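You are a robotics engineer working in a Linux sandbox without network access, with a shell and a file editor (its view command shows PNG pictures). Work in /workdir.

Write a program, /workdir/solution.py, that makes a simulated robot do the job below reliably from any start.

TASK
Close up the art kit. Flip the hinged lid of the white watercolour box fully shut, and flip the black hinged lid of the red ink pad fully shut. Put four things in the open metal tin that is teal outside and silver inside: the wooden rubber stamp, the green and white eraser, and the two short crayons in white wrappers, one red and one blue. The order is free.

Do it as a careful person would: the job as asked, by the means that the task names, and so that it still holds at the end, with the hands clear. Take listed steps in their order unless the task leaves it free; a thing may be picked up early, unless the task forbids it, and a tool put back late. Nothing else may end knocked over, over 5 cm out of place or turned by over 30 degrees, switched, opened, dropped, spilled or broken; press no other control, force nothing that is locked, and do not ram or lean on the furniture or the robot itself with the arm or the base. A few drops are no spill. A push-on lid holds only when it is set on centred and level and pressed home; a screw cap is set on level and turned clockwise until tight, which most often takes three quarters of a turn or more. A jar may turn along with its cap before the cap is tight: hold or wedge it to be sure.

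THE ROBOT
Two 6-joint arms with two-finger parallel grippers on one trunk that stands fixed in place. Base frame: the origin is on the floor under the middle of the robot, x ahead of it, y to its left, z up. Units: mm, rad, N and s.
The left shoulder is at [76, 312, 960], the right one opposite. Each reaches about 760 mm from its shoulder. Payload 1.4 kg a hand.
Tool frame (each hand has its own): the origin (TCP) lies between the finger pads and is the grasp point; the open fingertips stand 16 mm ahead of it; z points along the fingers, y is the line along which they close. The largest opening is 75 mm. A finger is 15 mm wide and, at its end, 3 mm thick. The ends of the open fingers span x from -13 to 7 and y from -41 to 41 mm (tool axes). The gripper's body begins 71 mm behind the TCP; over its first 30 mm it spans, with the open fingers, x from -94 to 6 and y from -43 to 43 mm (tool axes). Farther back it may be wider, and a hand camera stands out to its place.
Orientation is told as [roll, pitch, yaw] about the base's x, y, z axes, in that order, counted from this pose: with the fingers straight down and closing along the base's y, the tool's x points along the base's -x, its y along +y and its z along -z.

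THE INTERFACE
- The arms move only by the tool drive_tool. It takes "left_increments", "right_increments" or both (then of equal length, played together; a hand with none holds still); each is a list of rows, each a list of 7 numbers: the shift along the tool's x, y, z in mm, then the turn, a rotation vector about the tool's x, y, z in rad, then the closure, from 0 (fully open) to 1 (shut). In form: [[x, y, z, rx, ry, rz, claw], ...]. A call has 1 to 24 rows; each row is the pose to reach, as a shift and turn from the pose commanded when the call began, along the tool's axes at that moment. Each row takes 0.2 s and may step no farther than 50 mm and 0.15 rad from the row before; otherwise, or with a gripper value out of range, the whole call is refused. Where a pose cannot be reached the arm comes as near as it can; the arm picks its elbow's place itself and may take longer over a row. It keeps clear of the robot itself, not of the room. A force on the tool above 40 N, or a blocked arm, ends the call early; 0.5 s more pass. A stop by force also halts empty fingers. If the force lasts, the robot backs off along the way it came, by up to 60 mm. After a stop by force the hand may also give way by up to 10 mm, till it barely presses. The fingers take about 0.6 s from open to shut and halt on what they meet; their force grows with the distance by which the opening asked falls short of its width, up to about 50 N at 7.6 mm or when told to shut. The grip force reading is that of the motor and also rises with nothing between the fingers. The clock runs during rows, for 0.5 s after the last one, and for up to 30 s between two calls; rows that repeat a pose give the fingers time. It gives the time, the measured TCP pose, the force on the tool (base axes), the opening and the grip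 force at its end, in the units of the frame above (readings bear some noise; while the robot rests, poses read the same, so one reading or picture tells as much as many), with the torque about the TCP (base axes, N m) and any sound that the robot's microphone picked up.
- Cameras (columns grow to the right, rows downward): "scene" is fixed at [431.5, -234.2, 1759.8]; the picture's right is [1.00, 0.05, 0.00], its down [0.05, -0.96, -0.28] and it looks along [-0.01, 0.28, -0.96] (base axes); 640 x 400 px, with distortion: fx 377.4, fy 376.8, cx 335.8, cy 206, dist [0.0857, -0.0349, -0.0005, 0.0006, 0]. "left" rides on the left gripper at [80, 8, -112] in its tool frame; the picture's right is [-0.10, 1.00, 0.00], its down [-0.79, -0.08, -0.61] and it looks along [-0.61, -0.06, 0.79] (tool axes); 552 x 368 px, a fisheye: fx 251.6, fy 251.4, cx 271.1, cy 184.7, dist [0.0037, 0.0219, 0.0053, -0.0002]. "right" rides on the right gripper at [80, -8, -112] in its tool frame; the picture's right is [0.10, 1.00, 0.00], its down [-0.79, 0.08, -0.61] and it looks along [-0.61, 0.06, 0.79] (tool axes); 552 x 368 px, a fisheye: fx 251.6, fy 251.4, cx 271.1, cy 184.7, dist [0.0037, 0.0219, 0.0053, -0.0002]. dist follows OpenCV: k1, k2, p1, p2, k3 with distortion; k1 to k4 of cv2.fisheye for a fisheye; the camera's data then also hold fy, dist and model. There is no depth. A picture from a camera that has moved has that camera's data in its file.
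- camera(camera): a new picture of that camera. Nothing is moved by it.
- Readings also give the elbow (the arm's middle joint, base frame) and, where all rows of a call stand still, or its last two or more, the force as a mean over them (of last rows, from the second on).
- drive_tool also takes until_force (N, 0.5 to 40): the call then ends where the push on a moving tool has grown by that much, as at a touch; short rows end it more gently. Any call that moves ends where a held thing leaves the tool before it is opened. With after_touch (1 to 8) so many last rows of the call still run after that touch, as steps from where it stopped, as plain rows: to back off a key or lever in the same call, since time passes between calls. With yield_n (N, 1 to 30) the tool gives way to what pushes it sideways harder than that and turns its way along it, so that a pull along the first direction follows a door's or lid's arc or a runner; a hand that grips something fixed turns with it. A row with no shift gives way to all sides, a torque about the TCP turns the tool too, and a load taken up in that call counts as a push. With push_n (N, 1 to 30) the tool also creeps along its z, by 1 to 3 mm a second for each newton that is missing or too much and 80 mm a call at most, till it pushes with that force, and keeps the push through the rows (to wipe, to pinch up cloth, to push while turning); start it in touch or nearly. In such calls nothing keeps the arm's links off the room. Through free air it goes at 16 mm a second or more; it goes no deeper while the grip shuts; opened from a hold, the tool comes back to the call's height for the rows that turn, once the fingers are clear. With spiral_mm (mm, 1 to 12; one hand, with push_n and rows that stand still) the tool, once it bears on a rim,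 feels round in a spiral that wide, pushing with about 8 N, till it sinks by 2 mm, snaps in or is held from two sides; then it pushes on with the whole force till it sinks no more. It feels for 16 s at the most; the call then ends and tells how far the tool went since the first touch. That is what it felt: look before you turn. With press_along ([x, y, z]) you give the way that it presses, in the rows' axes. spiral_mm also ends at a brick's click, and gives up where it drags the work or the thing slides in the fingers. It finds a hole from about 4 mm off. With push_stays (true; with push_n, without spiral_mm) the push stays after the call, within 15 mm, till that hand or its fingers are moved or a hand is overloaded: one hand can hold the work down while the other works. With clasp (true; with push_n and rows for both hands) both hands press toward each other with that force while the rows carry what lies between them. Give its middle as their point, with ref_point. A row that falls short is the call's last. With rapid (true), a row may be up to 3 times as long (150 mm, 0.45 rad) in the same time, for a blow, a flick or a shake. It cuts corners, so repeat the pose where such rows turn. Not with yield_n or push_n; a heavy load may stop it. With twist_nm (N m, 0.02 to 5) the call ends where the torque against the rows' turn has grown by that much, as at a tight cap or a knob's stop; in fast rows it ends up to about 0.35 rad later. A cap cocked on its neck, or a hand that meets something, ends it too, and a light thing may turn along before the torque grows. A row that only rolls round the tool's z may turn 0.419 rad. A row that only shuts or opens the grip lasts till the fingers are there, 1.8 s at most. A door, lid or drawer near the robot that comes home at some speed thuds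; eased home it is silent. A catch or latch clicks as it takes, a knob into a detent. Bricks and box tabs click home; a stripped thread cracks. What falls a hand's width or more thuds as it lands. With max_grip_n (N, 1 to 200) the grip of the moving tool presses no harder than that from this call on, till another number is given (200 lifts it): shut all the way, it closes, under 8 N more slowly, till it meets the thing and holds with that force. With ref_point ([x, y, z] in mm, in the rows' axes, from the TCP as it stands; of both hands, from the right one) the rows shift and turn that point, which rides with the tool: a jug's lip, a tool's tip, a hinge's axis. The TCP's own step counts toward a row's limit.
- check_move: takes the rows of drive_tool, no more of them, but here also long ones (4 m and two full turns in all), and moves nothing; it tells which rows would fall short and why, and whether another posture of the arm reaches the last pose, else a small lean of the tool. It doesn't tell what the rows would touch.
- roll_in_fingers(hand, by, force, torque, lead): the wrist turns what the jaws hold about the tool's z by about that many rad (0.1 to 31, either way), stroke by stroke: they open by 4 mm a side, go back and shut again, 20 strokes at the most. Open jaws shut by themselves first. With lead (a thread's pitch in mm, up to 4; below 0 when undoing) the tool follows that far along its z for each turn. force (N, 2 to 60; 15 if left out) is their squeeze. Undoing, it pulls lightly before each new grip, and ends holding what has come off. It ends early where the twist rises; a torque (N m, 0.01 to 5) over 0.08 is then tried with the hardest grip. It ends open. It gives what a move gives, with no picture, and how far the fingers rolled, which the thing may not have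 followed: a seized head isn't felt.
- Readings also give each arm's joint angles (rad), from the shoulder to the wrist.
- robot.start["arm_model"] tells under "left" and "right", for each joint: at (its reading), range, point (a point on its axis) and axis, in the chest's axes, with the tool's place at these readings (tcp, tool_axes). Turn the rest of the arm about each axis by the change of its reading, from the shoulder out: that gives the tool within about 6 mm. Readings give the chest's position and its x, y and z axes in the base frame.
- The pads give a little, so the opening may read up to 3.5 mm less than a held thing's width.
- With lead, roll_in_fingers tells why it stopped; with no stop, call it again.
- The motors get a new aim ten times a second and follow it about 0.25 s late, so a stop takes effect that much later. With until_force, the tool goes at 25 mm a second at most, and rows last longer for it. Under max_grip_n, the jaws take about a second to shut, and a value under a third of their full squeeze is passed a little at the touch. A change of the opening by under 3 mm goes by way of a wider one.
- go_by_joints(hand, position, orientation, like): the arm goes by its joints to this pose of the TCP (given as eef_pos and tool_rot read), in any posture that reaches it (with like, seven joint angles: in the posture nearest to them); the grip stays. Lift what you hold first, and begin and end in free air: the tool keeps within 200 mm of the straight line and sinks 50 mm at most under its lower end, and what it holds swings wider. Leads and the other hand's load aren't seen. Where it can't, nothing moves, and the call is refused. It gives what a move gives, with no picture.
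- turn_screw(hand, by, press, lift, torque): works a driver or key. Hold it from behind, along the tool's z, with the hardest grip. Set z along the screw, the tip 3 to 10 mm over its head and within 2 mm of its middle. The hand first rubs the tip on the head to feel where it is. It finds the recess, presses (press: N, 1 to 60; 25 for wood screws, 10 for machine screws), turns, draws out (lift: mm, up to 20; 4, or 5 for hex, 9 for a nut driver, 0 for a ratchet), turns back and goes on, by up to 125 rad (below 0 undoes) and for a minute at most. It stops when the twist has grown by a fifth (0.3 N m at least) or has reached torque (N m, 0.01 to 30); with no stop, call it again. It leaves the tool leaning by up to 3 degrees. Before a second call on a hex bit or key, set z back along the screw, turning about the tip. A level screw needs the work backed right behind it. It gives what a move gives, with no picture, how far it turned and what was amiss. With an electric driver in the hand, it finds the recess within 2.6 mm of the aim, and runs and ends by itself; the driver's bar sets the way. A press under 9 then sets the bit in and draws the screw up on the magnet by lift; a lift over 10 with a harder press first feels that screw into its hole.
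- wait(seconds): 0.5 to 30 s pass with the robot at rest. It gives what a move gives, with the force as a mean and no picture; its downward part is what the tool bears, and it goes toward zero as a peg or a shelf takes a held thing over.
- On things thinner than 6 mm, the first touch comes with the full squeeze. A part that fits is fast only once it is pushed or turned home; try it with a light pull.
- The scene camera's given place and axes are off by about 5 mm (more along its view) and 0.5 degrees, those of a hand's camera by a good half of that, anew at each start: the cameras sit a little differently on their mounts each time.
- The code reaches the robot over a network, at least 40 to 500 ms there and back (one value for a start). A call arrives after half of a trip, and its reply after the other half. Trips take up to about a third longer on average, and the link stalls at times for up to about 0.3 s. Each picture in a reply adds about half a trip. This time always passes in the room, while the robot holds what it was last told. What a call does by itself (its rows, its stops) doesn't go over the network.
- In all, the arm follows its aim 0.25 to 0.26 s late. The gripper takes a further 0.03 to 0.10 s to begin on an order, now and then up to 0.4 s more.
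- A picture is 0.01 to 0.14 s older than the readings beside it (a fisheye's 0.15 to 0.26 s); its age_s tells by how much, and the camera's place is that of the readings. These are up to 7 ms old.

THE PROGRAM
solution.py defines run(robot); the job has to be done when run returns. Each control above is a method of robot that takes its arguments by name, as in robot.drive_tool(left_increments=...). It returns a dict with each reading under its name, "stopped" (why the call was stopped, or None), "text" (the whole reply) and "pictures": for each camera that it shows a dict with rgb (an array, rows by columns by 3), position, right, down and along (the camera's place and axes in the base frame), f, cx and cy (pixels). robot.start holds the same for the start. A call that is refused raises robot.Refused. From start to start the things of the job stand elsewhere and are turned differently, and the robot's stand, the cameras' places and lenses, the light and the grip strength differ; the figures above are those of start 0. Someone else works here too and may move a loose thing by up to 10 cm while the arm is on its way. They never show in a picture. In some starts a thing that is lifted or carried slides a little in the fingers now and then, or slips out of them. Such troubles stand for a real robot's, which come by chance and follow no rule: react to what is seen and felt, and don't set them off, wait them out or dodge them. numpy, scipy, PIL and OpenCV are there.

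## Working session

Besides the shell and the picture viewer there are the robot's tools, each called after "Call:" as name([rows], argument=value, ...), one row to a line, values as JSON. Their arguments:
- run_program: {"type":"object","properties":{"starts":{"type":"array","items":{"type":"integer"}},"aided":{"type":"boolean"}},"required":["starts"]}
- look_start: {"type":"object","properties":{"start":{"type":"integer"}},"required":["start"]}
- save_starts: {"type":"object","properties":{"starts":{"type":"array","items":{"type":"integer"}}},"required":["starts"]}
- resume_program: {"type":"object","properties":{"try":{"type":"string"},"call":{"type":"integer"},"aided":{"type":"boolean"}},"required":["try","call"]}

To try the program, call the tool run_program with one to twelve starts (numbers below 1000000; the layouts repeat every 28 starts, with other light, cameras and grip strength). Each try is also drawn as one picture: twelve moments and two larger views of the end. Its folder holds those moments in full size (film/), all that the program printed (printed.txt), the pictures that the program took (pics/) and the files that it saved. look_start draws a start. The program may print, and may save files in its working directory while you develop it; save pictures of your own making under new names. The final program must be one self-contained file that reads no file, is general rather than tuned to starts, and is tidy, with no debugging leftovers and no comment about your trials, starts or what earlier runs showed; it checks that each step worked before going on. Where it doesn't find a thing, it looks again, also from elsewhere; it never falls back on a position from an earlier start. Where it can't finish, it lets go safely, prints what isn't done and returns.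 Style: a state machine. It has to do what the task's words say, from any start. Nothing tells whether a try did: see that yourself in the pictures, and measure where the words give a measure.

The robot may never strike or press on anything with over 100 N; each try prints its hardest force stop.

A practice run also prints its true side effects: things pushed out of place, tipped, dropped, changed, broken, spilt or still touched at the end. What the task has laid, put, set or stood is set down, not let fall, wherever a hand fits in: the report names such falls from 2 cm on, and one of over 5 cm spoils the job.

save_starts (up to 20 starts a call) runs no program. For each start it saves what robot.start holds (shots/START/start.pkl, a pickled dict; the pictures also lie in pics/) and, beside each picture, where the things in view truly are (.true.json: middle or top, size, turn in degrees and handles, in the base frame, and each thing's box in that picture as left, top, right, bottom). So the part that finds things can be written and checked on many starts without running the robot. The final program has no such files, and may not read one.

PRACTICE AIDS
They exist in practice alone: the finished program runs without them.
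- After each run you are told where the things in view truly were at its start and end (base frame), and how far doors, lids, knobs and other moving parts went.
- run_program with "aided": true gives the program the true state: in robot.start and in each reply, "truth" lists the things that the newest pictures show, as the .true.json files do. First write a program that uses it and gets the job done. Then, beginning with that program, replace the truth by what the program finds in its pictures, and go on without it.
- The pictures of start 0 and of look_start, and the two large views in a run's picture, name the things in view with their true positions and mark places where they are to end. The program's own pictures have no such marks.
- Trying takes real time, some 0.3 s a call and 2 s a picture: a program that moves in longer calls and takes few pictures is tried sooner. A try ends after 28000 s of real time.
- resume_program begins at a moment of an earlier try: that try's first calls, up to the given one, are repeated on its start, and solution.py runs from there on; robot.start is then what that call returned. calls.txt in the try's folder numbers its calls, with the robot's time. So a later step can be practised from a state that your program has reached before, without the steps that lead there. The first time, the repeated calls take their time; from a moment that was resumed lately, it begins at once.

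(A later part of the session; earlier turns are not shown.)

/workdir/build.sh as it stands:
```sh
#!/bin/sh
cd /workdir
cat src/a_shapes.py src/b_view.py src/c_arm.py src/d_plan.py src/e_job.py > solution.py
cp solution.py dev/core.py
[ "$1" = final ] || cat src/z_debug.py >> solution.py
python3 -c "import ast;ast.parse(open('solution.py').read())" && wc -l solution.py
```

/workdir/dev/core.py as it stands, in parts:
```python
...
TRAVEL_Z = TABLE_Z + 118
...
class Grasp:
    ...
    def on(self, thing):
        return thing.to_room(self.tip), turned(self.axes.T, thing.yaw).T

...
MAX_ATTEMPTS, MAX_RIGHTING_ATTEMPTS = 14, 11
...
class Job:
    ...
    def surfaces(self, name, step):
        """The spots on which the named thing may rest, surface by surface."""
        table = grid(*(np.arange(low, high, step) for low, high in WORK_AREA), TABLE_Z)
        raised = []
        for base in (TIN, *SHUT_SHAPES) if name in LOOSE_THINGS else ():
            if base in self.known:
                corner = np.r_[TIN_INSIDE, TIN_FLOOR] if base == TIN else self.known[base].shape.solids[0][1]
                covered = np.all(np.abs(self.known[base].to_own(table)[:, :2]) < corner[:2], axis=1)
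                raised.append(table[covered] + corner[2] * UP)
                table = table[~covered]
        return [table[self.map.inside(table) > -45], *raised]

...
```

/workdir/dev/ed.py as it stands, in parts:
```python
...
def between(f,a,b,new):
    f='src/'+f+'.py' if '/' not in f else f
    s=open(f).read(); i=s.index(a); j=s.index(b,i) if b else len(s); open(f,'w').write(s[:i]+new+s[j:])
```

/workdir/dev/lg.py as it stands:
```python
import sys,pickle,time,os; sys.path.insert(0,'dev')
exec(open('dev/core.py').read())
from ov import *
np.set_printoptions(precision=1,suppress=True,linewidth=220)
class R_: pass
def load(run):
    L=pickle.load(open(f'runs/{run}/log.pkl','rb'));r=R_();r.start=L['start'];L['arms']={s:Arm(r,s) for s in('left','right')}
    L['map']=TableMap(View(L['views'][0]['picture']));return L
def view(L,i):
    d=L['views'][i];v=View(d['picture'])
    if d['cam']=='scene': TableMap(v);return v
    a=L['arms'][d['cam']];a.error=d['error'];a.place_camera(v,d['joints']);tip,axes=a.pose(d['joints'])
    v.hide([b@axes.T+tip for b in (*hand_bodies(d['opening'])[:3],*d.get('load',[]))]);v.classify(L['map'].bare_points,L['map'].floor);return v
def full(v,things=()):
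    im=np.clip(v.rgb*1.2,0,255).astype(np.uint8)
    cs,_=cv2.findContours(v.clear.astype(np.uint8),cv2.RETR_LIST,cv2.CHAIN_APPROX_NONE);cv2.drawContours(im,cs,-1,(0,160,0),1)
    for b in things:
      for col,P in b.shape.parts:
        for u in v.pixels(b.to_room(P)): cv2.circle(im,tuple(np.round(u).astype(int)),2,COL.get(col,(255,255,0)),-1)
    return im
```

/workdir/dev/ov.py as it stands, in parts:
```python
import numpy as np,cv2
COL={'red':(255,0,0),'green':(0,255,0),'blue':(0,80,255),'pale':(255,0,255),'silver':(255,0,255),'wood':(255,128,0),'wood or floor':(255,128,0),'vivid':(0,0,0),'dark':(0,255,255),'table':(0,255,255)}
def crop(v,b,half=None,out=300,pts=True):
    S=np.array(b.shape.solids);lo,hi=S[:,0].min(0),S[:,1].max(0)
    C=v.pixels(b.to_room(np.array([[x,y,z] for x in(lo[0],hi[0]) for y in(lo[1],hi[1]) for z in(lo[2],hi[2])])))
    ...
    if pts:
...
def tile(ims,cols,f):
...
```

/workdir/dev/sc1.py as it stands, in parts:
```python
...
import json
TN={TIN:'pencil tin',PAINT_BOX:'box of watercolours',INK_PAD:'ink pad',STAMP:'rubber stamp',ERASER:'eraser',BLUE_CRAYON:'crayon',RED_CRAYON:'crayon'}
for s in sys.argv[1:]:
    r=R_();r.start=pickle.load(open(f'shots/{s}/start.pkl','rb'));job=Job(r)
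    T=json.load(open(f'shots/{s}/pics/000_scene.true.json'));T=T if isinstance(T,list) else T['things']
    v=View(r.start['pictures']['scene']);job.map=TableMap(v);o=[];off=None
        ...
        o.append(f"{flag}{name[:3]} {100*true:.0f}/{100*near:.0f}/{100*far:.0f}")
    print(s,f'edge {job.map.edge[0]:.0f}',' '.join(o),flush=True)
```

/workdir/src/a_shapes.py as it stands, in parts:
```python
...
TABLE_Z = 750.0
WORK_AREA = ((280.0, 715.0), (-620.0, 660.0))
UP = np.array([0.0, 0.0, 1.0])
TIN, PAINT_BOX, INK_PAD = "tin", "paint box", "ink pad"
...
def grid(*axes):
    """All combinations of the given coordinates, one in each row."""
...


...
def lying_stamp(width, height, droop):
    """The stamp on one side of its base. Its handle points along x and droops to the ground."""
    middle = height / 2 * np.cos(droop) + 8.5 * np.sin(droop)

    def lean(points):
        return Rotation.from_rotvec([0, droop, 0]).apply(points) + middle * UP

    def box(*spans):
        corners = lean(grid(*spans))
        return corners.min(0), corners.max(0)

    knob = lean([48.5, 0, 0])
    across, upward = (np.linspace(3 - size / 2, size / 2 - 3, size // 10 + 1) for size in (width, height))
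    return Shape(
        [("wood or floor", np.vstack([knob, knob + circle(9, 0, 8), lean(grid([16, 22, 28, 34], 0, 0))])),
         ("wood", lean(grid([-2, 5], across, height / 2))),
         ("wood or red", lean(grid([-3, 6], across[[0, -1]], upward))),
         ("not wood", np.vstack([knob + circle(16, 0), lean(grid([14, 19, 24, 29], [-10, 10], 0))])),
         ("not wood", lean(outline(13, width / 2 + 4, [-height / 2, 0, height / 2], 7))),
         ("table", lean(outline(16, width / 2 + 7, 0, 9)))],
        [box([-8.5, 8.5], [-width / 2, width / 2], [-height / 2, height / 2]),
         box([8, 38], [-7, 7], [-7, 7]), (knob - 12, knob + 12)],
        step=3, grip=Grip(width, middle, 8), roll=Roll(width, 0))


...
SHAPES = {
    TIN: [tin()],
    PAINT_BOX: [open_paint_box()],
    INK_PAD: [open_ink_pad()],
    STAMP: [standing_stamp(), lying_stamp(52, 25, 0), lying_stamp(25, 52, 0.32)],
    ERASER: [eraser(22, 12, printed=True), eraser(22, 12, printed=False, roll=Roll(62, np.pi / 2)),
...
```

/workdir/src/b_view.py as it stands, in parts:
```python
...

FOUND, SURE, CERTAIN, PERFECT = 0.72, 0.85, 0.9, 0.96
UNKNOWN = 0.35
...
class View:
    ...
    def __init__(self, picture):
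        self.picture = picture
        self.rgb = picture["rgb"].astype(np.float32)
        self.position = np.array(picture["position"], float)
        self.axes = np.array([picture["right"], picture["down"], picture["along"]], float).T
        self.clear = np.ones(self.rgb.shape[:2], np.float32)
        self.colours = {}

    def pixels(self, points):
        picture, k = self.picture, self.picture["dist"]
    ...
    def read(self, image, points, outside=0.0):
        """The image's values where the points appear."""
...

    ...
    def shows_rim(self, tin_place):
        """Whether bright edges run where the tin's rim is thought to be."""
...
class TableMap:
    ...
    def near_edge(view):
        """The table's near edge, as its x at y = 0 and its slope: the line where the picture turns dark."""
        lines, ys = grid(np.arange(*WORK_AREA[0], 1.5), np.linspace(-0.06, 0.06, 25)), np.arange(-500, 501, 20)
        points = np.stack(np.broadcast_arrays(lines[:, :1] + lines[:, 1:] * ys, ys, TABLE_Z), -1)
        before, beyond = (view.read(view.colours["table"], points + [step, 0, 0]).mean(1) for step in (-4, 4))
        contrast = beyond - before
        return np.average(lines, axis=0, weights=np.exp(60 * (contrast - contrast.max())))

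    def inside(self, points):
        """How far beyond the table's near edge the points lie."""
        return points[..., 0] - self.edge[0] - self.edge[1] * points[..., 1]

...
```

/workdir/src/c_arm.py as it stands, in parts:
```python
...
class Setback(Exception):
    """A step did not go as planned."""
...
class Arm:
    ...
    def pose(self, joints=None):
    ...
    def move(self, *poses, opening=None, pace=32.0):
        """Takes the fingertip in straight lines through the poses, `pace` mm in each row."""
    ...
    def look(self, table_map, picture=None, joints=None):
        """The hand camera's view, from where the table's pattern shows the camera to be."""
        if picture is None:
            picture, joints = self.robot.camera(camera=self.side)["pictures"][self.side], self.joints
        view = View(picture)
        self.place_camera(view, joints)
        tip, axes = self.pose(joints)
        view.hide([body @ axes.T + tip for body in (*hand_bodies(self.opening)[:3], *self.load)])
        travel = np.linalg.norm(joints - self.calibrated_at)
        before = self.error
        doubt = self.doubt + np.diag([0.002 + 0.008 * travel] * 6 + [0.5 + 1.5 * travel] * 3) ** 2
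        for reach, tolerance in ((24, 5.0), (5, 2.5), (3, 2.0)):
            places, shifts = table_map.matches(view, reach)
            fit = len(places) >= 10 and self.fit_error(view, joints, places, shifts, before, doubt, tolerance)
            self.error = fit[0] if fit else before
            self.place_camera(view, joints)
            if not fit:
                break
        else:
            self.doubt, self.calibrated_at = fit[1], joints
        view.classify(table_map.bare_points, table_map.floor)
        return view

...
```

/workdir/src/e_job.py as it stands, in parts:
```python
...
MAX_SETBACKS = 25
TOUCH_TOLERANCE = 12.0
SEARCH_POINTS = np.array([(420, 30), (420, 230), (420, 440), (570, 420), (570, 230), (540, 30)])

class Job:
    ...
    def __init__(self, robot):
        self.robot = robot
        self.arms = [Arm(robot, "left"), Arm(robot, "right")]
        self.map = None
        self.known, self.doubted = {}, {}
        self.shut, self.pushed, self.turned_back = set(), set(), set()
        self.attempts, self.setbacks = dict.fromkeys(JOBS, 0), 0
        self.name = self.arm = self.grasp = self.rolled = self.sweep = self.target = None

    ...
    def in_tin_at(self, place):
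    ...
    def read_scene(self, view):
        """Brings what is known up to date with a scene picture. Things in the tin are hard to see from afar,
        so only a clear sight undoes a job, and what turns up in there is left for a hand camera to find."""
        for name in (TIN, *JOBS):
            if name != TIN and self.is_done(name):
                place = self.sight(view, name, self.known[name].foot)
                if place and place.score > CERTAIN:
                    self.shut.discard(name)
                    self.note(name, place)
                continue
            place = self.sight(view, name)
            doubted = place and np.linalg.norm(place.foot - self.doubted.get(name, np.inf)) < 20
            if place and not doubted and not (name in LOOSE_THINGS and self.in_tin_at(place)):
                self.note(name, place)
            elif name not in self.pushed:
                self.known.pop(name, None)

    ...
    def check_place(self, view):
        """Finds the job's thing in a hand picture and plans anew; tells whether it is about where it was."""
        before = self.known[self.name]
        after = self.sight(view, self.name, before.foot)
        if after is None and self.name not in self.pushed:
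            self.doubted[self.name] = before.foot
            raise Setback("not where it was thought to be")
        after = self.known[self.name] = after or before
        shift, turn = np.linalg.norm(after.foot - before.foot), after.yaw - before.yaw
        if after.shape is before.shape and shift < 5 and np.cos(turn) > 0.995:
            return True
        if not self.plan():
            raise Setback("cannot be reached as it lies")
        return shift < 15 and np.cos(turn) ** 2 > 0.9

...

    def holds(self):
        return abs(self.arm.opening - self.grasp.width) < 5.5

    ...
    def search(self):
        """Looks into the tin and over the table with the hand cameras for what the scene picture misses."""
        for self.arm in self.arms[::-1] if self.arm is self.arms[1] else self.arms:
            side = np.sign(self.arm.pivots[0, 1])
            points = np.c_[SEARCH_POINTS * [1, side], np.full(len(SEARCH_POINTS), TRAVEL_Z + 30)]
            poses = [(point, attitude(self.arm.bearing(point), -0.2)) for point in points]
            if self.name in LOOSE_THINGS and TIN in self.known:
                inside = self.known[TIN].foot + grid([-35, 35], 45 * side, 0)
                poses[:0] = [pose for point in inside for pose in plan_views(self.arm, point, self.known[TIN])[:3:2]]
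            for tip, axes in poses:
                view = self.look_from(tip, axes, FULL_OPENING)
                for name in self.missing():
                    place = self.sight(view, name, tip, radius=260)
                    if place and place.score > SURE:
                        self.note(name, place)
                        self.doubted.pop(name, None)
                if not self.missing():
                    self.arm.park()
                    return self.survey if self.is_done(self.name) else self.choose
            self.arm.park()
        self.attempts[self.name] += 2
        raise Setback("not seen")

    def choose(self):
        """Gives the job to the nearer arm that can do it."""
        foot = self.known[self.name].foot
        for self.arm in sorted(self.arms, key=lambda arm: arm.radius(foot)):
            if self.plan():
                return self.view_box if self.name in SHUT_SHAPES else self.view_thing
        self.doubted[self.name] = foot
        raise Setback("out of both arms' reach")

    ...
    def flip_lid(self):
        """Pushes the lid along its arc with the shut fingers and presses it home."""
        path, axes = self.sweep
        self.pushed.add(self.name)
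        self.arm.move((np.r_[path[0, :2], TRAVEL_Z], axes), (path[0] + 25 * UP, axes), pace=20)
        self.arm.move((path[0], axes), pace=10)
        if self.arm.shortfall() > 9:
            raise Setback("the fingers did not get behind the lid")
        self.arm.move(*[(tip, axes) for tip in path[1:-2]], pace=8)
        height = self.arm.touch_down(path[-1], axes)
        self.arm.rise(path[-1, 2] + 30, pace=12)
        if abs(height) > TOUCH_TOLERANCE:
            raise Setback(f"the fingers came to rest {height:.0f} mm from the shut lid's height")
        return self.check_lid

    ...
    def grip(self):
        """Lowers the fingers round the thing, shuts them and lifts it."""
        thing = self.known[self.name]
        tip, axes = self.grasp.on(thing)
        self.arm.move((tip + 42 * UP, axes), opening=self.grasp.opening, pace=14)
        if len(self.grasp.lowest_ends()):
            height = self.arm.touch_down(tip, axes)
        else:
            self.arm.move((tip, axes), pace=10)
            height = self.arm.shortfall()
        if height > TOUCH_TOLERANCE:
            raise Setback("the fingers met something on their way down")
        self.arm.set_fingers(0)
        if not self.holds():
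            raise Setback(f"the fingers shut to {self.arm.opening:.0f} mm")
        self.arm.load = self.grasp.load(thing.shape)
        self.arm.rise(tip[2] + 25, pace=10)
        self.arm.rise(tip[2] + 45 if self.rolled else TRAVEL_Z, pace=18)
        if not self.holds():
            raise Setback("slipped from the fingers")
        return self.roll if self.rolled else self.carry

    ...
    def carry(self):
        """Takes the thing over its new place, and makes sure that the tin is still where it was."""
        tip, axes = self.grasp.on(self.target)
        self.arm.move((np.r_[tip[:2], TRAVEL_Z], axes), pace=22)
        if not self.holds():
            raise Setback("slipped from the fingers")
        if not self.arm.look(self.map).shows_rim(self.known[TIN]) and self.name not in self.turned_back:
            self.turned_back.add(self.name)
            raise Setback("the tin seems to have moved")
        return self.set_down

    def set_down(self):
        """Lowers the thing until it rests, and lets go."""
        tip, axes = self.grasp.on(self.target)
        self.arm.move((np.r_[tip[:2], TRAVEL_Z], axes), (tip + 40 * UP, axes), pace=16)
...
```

View /workdir/dev/m1.png

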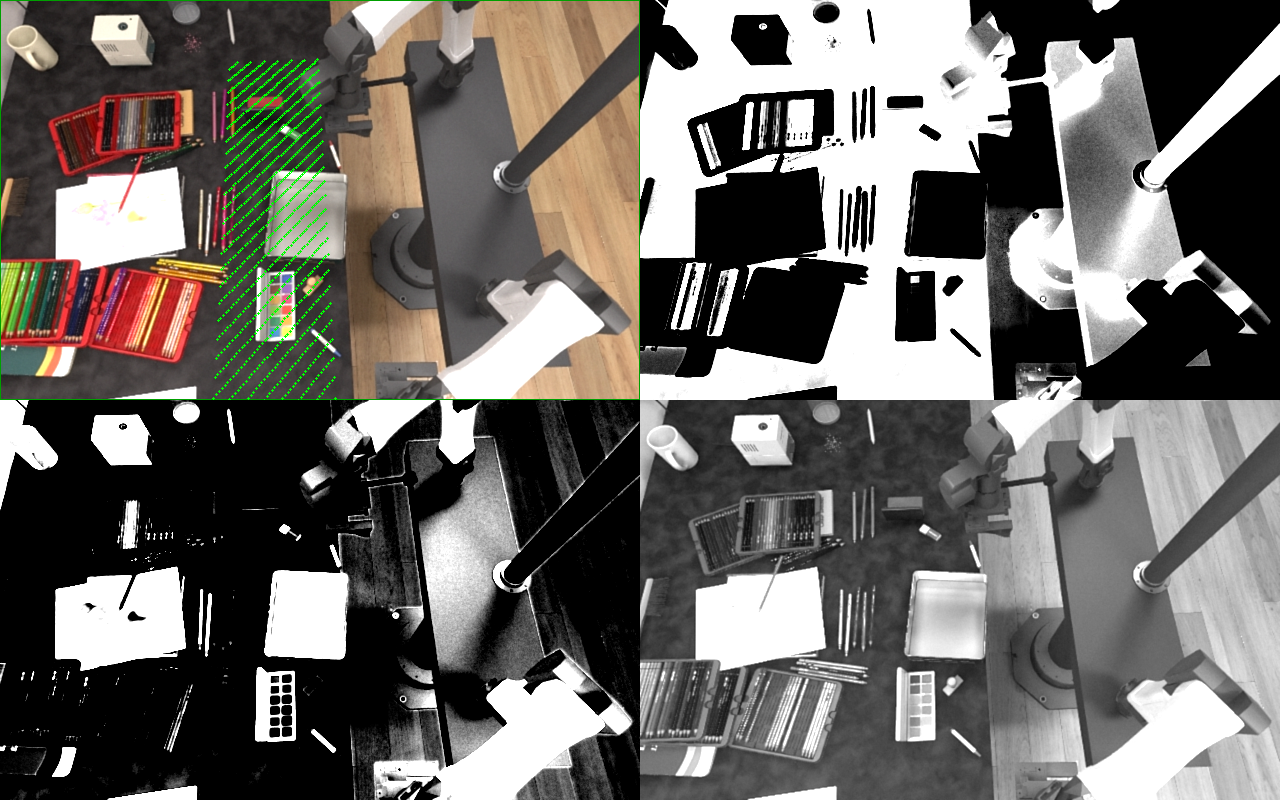

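```bash
cd /workdir && export OMP_NUM_THREADS=1 OPENBLAS_NUM_THREADS=1; python3 - <<'E'
import sys; sys.path.insert(0,'dev'); from ed import *
between('b_view','''        """The table's near edge, as its x at y = 0''','''    def inside(self, points):''','''        """The table's near edge, as its x at y = 0 and its slope: the line with floor before it and table beyond."""
        lines, ys = grid(np.arange(*WORK_AREA[0], 1.5), np.linspace(-0.06, 0.06, 25)), np.arange(-600, 601, 20)
        points = np.stack(np.broadcast_arrays(lines[:, :1] + lines[:, 1:] * ys, ys, TABLE_Z), -1)
        table, floor = view.colours["table"], view.colours["not table"] * view.colours["not silver"]
        scores = np.prod([view.read(image, points + [step, 0, 0])
                          for image, step in ((floor, -24), (floor, -14), (floor, -4), (table, 4))], axis=0).mean(1)
        return np.average(lines, axis=0, weights=(scores / (scores.max() + 1e-9)) ** 30 + 1e-12)

''')
sub('a_shapes','''[("wood or floor", np.vstack([knob, knob + circle''','''[("wood", np.vstack([knob, knob + circle''')
sub('e_job','''        """The spots on which the named thing may rest, surface by surface."""
''','''        """The spots on which the named thing may rest, surface by surface. The colours in an open box
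        pass for the loose things, so it is searched only when all else has failed."""
''')
sub('e_job','''                raised.append(table[covered] + corner[2] * UP)
''','''                if base == TIN or base in self.shut or self.attempts[name] > MAX_ATTEMPTS / 2:
                    raised.append(table[covered] + corner[2] * UP)
''')
E
./build.sh; sed -i "s/print(s,f'edge {job.map.edge\[0\]:.0f}'/print(s,f'edge {job.map.edge[0]-(0 if off is None else off[0]):.0f} {job.map.edge[1]:.3f}'/" dev/sc1.py
(python3 dev/sc1.py 62 $(seq 200 218) > dev/c1.txt & python3 dev/sc1.py $(seq 219 238) > dev/c2.txt; wait); cat dev/c1.txt dev/c2.txt; for r in 013_start1 014_start2 015_start8; do awk '/^\[/{st=$4} /^    v[0-9]/{ if (st=="view_thing"||st=="check_tin"||st=="search") printf "%s:%s %s | ", substr(st,1,1), $2, $3}' runs/$r/printed.txt; echo; done
```

```text
1448 solution.py
62 edge 321 0.001 tin 100/0/0 pai 98/0/0 ink 99/0/0 sta 93/76/73 era 98/91/0 blu 100/0/0 red 93/0/0
200 edge 321 0.000 tin 100/0/0 pai 99/0/0 ink 99/0/0 sta 99/80/65 !era 91/98/0 blu 100/0/0 red 99/0/0
201 edge 421 -0.001 tin 100/0/0 pai 89/0/0 ink 95/0/0 sta 97/84/0 era 90/82/0 blu 96/0/0 !red 75/0/0
202 edge 318 -0.005 tin 100/0/0 pai 97/0/0 ink 96/0/0 sta 96/84/78 era 95/87/0 blu 95/0/0 !red 73/0/64
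203 edge 370 0.006 tin 87/0/0 pai 98/0/0 ink 96/0/0 sta 99/82/59 era 100/97/0 blu 99/0/0 !red 0/0/59
204 edge 417 -0.005 tin 100/0/0 ?pai 0/0/98 ink 99/0/0 sta 94/77/0 era 99/96/0 blu 99/0/0 red 93/0/0
205 edge 419 -0.000 tin 100/0/0 pai 98/0/0 ink 87/76/0 sta 96/80/0 era 97/91/0 blu 100/0/0 red 99/0/0
206 edge 368 0.004 tin 100/0/0 pai 98/0/0 ink 97/0/0 sta 97/85/0 era 93/89/0 blu 100/0/0 red 94/0/0
207 edge 369 0.011 tin 100/0/0 pai 97/0/0 ink 98/0/0 sta 99/84/58 era 99/91/0 blu 100/0/0 !red 0/0/62
208 edge 372 0.002 tin 100/0/0 pai 98/0/0 ink 88/78/0 sta 99/80/71 era 100/82/0 blu 100/0/0 !red 0/0/55
209 edge 367 0.007 tin 97/0/0 pai 98/0/0 ink 98/0/0 sta 97/82/74 !era 0/63/0 blu 100/0/0 red 90/0/0
210 edge 368 -0.005 tin 100/0/0 pai 94/0/0 ?ink 0/0/92 sta 98/79/73 era 94/90/0 blu 92/0/0 red 92/0/0
211 edge 419 0.010 tin 100/0/0 pai 94/0/0 ink 98/0/0 sta 96/78/68 era 98/97/0 blu 99/0/0 red 89/0/0
212 edge 318 0.005 tin 100/0/0 pai 97/0/0 ink 90/0/0 sta 99/84/72 era 95/89/0 !blu 0/0/0 !red 79/0/68
213 edge 371 0.010 tin 100/0/0 pai 98/0/0 ink 99/0/0 sta 99/82/60 era 98/81/0 blu 100/0/0 red 100/0/0
214 edge 368 0.006 tin 100/0/0 pai 98/0/0 ink 96/0/0 sta 99/82/73 era 99/92/0 blu 100/0/0 red 99/0/0
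215 edge 371 0.000 tin 99/0/0 pai 96/0/0 ink 87/77/0 sta 99/81/60 era 98/91/0 blu 100/0/0 red 100/0/0
216 edge 420 -0.001 tin 94/0/0 pai 95/0/0 ink 93/0/0 sta 99/81/0 era 91/90/0 blu 97/0/0 red 93/0/0
217 edge 370 0.005 tin 99/0/0 pai 98/0/0 ink 92/0/0 sta 99/79/63 era 100/92/0 blu 100/0/0 red 98/0/0
218 edge 368 0.008 tin 100/0/0 pai 97/0/0 ink 91/0/0 sta 99/84/74 era 92/84/0 blu 96/0/0 red 96/0/0
219 edge 369 -0.005 tin 100/89/0 pai 96/0/0 ink 96/0/0 sta 98/83/70 era 96/91/0 blu 98/0/0 red 92/0/0
220 edge 371 0.000 tin 92/0/0 pai 98/0/0 ink 94/0/0 sta 97/82/55 era 97/92/0 blu 100/0/0 red 92/0/0
221 edge 371 -0.008 tin 100/0/0 pai 97/0/0 ink 99/0/0 sta 99/83/0 era 96/96/0 blu 99/0/0 !red 0/0/0
222 edge 367 -0.001 tin 99/0/0 pai 97/0/0 ink 92/0/0 sta 99/83/70 era 100/94/0 blu 98/0/0 red 99/0/0
223 edge 365 0.005 tin 97/0/0 pai 96/0/0 ink 98/0/0 sta 98/83/60 era 94/88/0 blu 100/0/0 red 93/0/0
224 edge 368 -0.002 tin 95/0/0 pai 98/0/0 ink 99/0/0 sta 98/83/72 era 99/91/0 blu 100/0/0 !red 0/0/59
225 edge 369 -0.000 tin 99/0/0 pai 98/0/0 ink 92/0/0 sta 95/90/68 era 100/87/0 blu 100/0/0 red 99/0/0
226 edge 368 0.009 tin 97/0/0 pai 97/0/0 ink 95/0/0 sta 99/82/61 era 98/90/0 blu 98/0/0 red 93/0/0
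227 edge 368 -0.005 tin 100/0/0 pai 96/0/0 ink 96/0/0 sta 98/83/0 era 99/99/0 blu 97/0/0 !red 80/0/0
228 edge 314 0.010 !tin 85/0/71 pai 96/0/0 ink 97/0/0 sta 93/84/77 era 99/83/0 !blu 0/91/0 red 95/0/0
229 edge 420 -0.008 tin 100/0/0 pai 96/0/0 ink 97/0/0 sta 99/80/0 era 94/86/0 blu 97/0/0 !red 78/0/0
230 edge 317 0.001 tin 100/0/0 pai 98/0/0 ink 98/0/0 sta 99/84/73 era 98/90/0 blu 97/0/0 !red 71/0/71
231 edge 370 -0.006 tin 89/0/0 pai 97/0/0 ink 99/0/0 sta 99/86/59 era 97/99/0 blu 100/0/0 red 98/0/0
232 edge 422 -0.001 tin 100/0/0 pai 97/0/0 ink 89/77/0 sta 95/92/0 era 98/90/0 blu 99/0/0 red 100/0/0
233 edge 417 0.004 tin 100/90/0 pai 95/0/0 ink 96/0/0 sta 99/82/0 era 97/92/0 blu 99/0/0 !red 82/0/0
234 edge 371 0.007 tin 100/0/0 pai 98/0/0 ink 87/77/0 sta 99/81/69 era 98/92/0 blu 99/0/0 red 99/0/0
235 edge 367 0.006 tin 93/0/0 pai 96/0/0 ink 95/0/0 sta 98/81/57 era 91/84/0 blu 96/0/0 red 99/0/0
236 edge 370 0.007 tin 99/0/0 pai 89/0/0 !ink 85/0/76 sta 95/83/75 era 89/81/0 !blu 82/0/0 !red 0/0/53
237 edge 371 0.000 tin 96/0/0 pai 97/0/0 ink 94/0/0 sta 98/83/60 era 99/98/0 blu 99/0/0 red 99/0/0
238 edge 369 0.000 tin 100/0/0 pai 99/0/0 ink 96/0/0 sta 99/84/77 era 98/93/0 blu 100/0/0 red 99/0/0
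v:stamp/0 0.99 | v:stamp/0 1.00 | s:stamp/2 0.79 | s:stamp NOT | s:stamp/2 0.75 | s:stamp/2 0.80 | s:stamp/2 0.82 | s:stamp/2 0.72 | s:stamp/2 0.73 | s:stamp/2 0.93 | v:stamp/2 0.92 | v:stamp/2 0.73 | v:stamp/2 0.89 | v:stamp/2 0.73 | v:eraser/0 1.00 | v:eraser/0 1.00 | v:eraser/1 1.00 | v:eraser/1 1.00 | v:eraser/1 0.99 | v:eraser/1 1.00 | v:stamp/2 0.82 | v:stamp/2 0.89 | v:stamp/2 0.89 | v:stamp/2 0.90 | v:stamp/2 0.79 | v:stamp/2 0.91 | v:stamp/2 0.91 | v:stamp/2 0.92 | v:stamp/2 0.78 | v:stamp/2 0.89 | v:stamp/2 0.89 | v:stamp/2 0.87 | v:eraser/2 1.00 | v:eraser/2 1.00 | v:eraser/0 1.00 | v:eraser/0 1.00 | c:eraser/0 1.00 | v:stamp/2 0.80 | v:stamp/2 0.90 | v:stamp/2 0.88 | v:stamp/2 0.87 | v:stamp/2 0.91 | v:stamp/2 0.92 | v:stamp/2 0.95 | v:stamp/2 0.96 | v:stamp/2 0.89 | v:stamp/2 0.81 | v:stamp/2 0.90 | v:stamp/2 0.92 | v:stamp/2 0.91 | v:stamp/2 0.96 | v:stamp/2 0.78 | v:stamp/2 0.89 | v:stamp/2 0.93 | v:stamp/2 0.92 | v:stamp/2 0.82 | v:stamp/2 0.89 | v:stamp/2 0.91 | v:stamp/2 0.90 | v:stamp/2 0.94 | v:stamp/2 0.92 | v:stamp/2 0.94 | v:stamp/2 0.93 | v:stamp/2 0.79 | v:stamp/2 0.80 | v:stamp/2 0.91 | v:stamp/1 0.87 | v:stamp/2 0.77 | v:stamp/2 0.89 | v:stamp/2 0.90 | v:stamp/2 0.91 | v:stamp/2 0.96 | 
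v:stamp/0 0.99 | v:stamp/0 0.99 | v:stamp/0 1.00 | v:stamp/0 1.00 | v:stamp/0 0.99 | v:stamp/0 0.99 | v:stamp/1 1.00 | v:stamp/1 1.00 | v:stamp/0 1.00 | v:stamp/0 0.99 | c:stamp/0 1.00 | 
v:stamp/0 0.99 | v:stamp/0 0.99 | v:stamp/0 1.00 | v:stamp/0 1.00 | v:stamp/2 1.00 | v:stamp/2 1.00 | v:stamp/0 0.99 | v:stamp/0 0.99 | c:stamp/0 0.99 | 
```

```bash
cd /workdir && export OMP_NUM_THREADS=1 OPENBLAS_NUM_THREADS=1; cat > dev/sc3.py <<'E'
# sc3.py files... : contact sheet of the flagged things in sc1's output
from lg import *
import json,re
TN={'tin':'pencil tin','pai':'box of watercolours','ink':'ink pad','sta':'rubber stamp','era':'eraser','blu':'crayon','red':'crayon'};ims=[]
for f in sys.argv[1:]:
  for l in open(f):
    s=l.split()[0]
    for n,sc in re.findall(r'!(\w+) (\S+)',l):
        T=json.load(open(f'shots/{s}/pics/000_scene.true.json'))['things']
        c=[x for x in T if x['name']==TN[n] and 'centre' in x and (n!='blu' or x['centre'][1]>100) and (n!='red' or x['centre'][1]<100)][0]
        im=cv2.imread(f'shots/{s}/pics/000_scene.png')[...,::-1];b=c['box'];h=max(30,.65*max(b[2]-b[0],b[3]-b[1]));k=100/h
        o=cv2.warpAffine(np.ascontiguousarray(im),np.array([[k,0,100-k*(b[0]+b[2])/2],[0,k,100-k*(b[1]+b[3])/2]]),(200,200),flags=cv2.INTER_CUBIC)
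        cv2.putText(o,f'{s} {n} {sc}',(3,14),0,.45,(0,255,0),1);ims.append(o)
tile(ims,6,'dev/m1.png')
E
python3 dev/sc3.py dev/c1.txt dev/c2.txt
```

```text
(no output)
```

View /workdir/dev/m1.png

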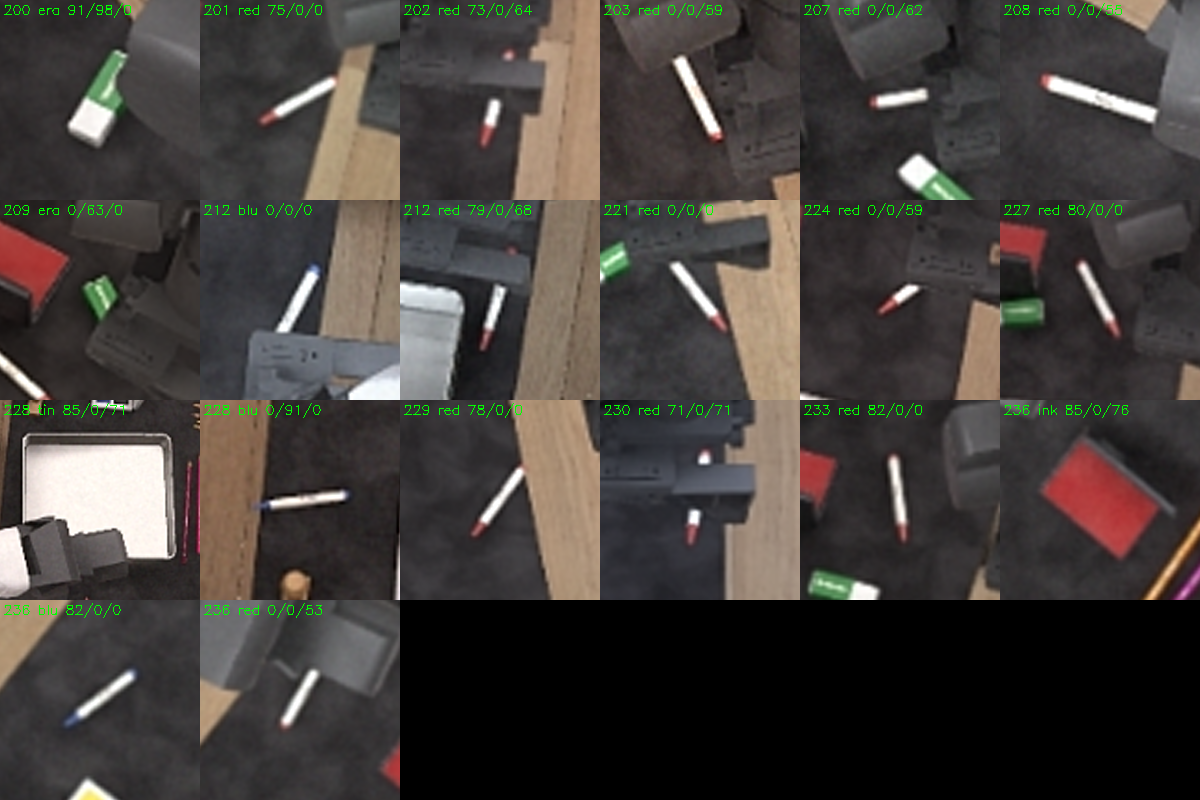

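```bash
cd /workdir && python3 - <<'E'
import sys; sys.path.insert(0,'dev'); from ed import *
sub('b_view','FOUND, SURE, CERTAIN, PERFECT = 0.72, 0.85, 0.9, 0.96','FOUND, LIKELY, SURE, CERTAIN, PERFECT = 0.72, 0.8, 0.85, 0.9, 0.96')
sub('e_job','TOUCH_TOLERANCE = 12.0\n','')
sub('e_job','abs(height) > TOUCH_TOLERANCE','abs(height) > self.touch_tolerance()')
sub('e_job','height > TOUCH_TOLERANCE','height > self.touch_tolerance()')
sub('e_job','''    def holds(self):
''','''    def touch_tolerance(self):
        """How far off its height a touch may come. A hand can be off for good, so this grows with each attempt."""
        return 10 + 2 * self.attempts[self.name]

    def holds(self):
''')
sub('e_job','self.known, self.doubted = {}, {}','self.known, self.doubted = {}, {name: [] for name in SHAPES}')
sub('e_job','''            doubted = place and np.linalg.norm(place.foot - self.doubted.get(name, np.inf)) < 20
''','''            doubted = place and any(np.linalg.norm(place.foot - foot) < 20 for foot in self.doubted[name])
''')
sub('e_job','''        if after is None and self.name not in self.pushed:
            self.doubted[self.name] = before.foot
''','''        if not (after and (after.score > LIKELY or self.in_tin_at(after))) and self.name not in self.pushed:
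            self.doubted[self.name].append(before.foot)
''')
sub('e_job','''                        self.doubted.pop(name, None)
''','''                        self.doubted[name] = [foot for foot in self.doubted[name]
                                              if np.linalg.norm(place.foot - foot) > 30]
''')
sub('e_job','''        self.doubted[self.name] = foot
''','''        self.doubted[self.name].append(foot)
''')
between('e_job','''        """Takes the thing over its new place''','''            self.turned_back.add''','''        """Takes the thing over its new place, and makes sure that the tin is still where it was.
        If no table shows from there, the hand takes its bearings from a little way back."""
        tip, axes = self.grasp.on(self.target)
        back = self.arm.pose()[0][:2] - tip[:2]
        for spot in (tip[:2], tip[:2] + 110 * back / max(np.linalg.norm(back), 110)):
            self.arm.move((np.r_[spot, TRAVEL_Z], axes), pace=22)
            if not self.holds():
                raise Setback("slipped from the fingers")
            view = self.arm.look(self.map)
            if view.located:
                break
        if not view.shows_rim(self.known[TIN]) and self.name not in self.turned_back:
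''')
sub('c_arm','''            self.doubt, self.calibrated_at = fit[1], joints
''','''            self.doubt, self.calibrated_at, view.located = fit[1], joints, True
''')
sub('b_view','''        self.colours = {}

    def pixels''','''        self.colours, self.located = {}, False

    def pixels''')
E
./build.sh; grep -n "doubted" src/e_job.py
```

```text
1458 solution.py
15:        self.known, self.doubted = {}, {name: [] for name in SHAPES}
108:            doubted = place and any(np.linalg.norm(place.foot - foot) < 20 for foot in self.doubted[name])
109:            if place and not doubted and not (name in LOOSE_THINGS and self.in_tin_at(place)):
131:            self.doubted[self.name].append(before.foot)
210:                        self.doubted[name] = [foot for foot in self.doubted[name]
225:        self.doubted[self.name].append(foot)
```

```bash
cd /workdir && python3 - <<'E'
import sys; sys.path.insert(0,'dev'); from ed import *
sub('e_job','''                        self.doubted[name] = [foot for foot in self.doubted[name]
                                              if np.linalg.norm(place.foot - foot) > 30]
''','''                        self.doubted[name].clear()
''')
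E
./build.sh
```

```text
1457 solution.py
```

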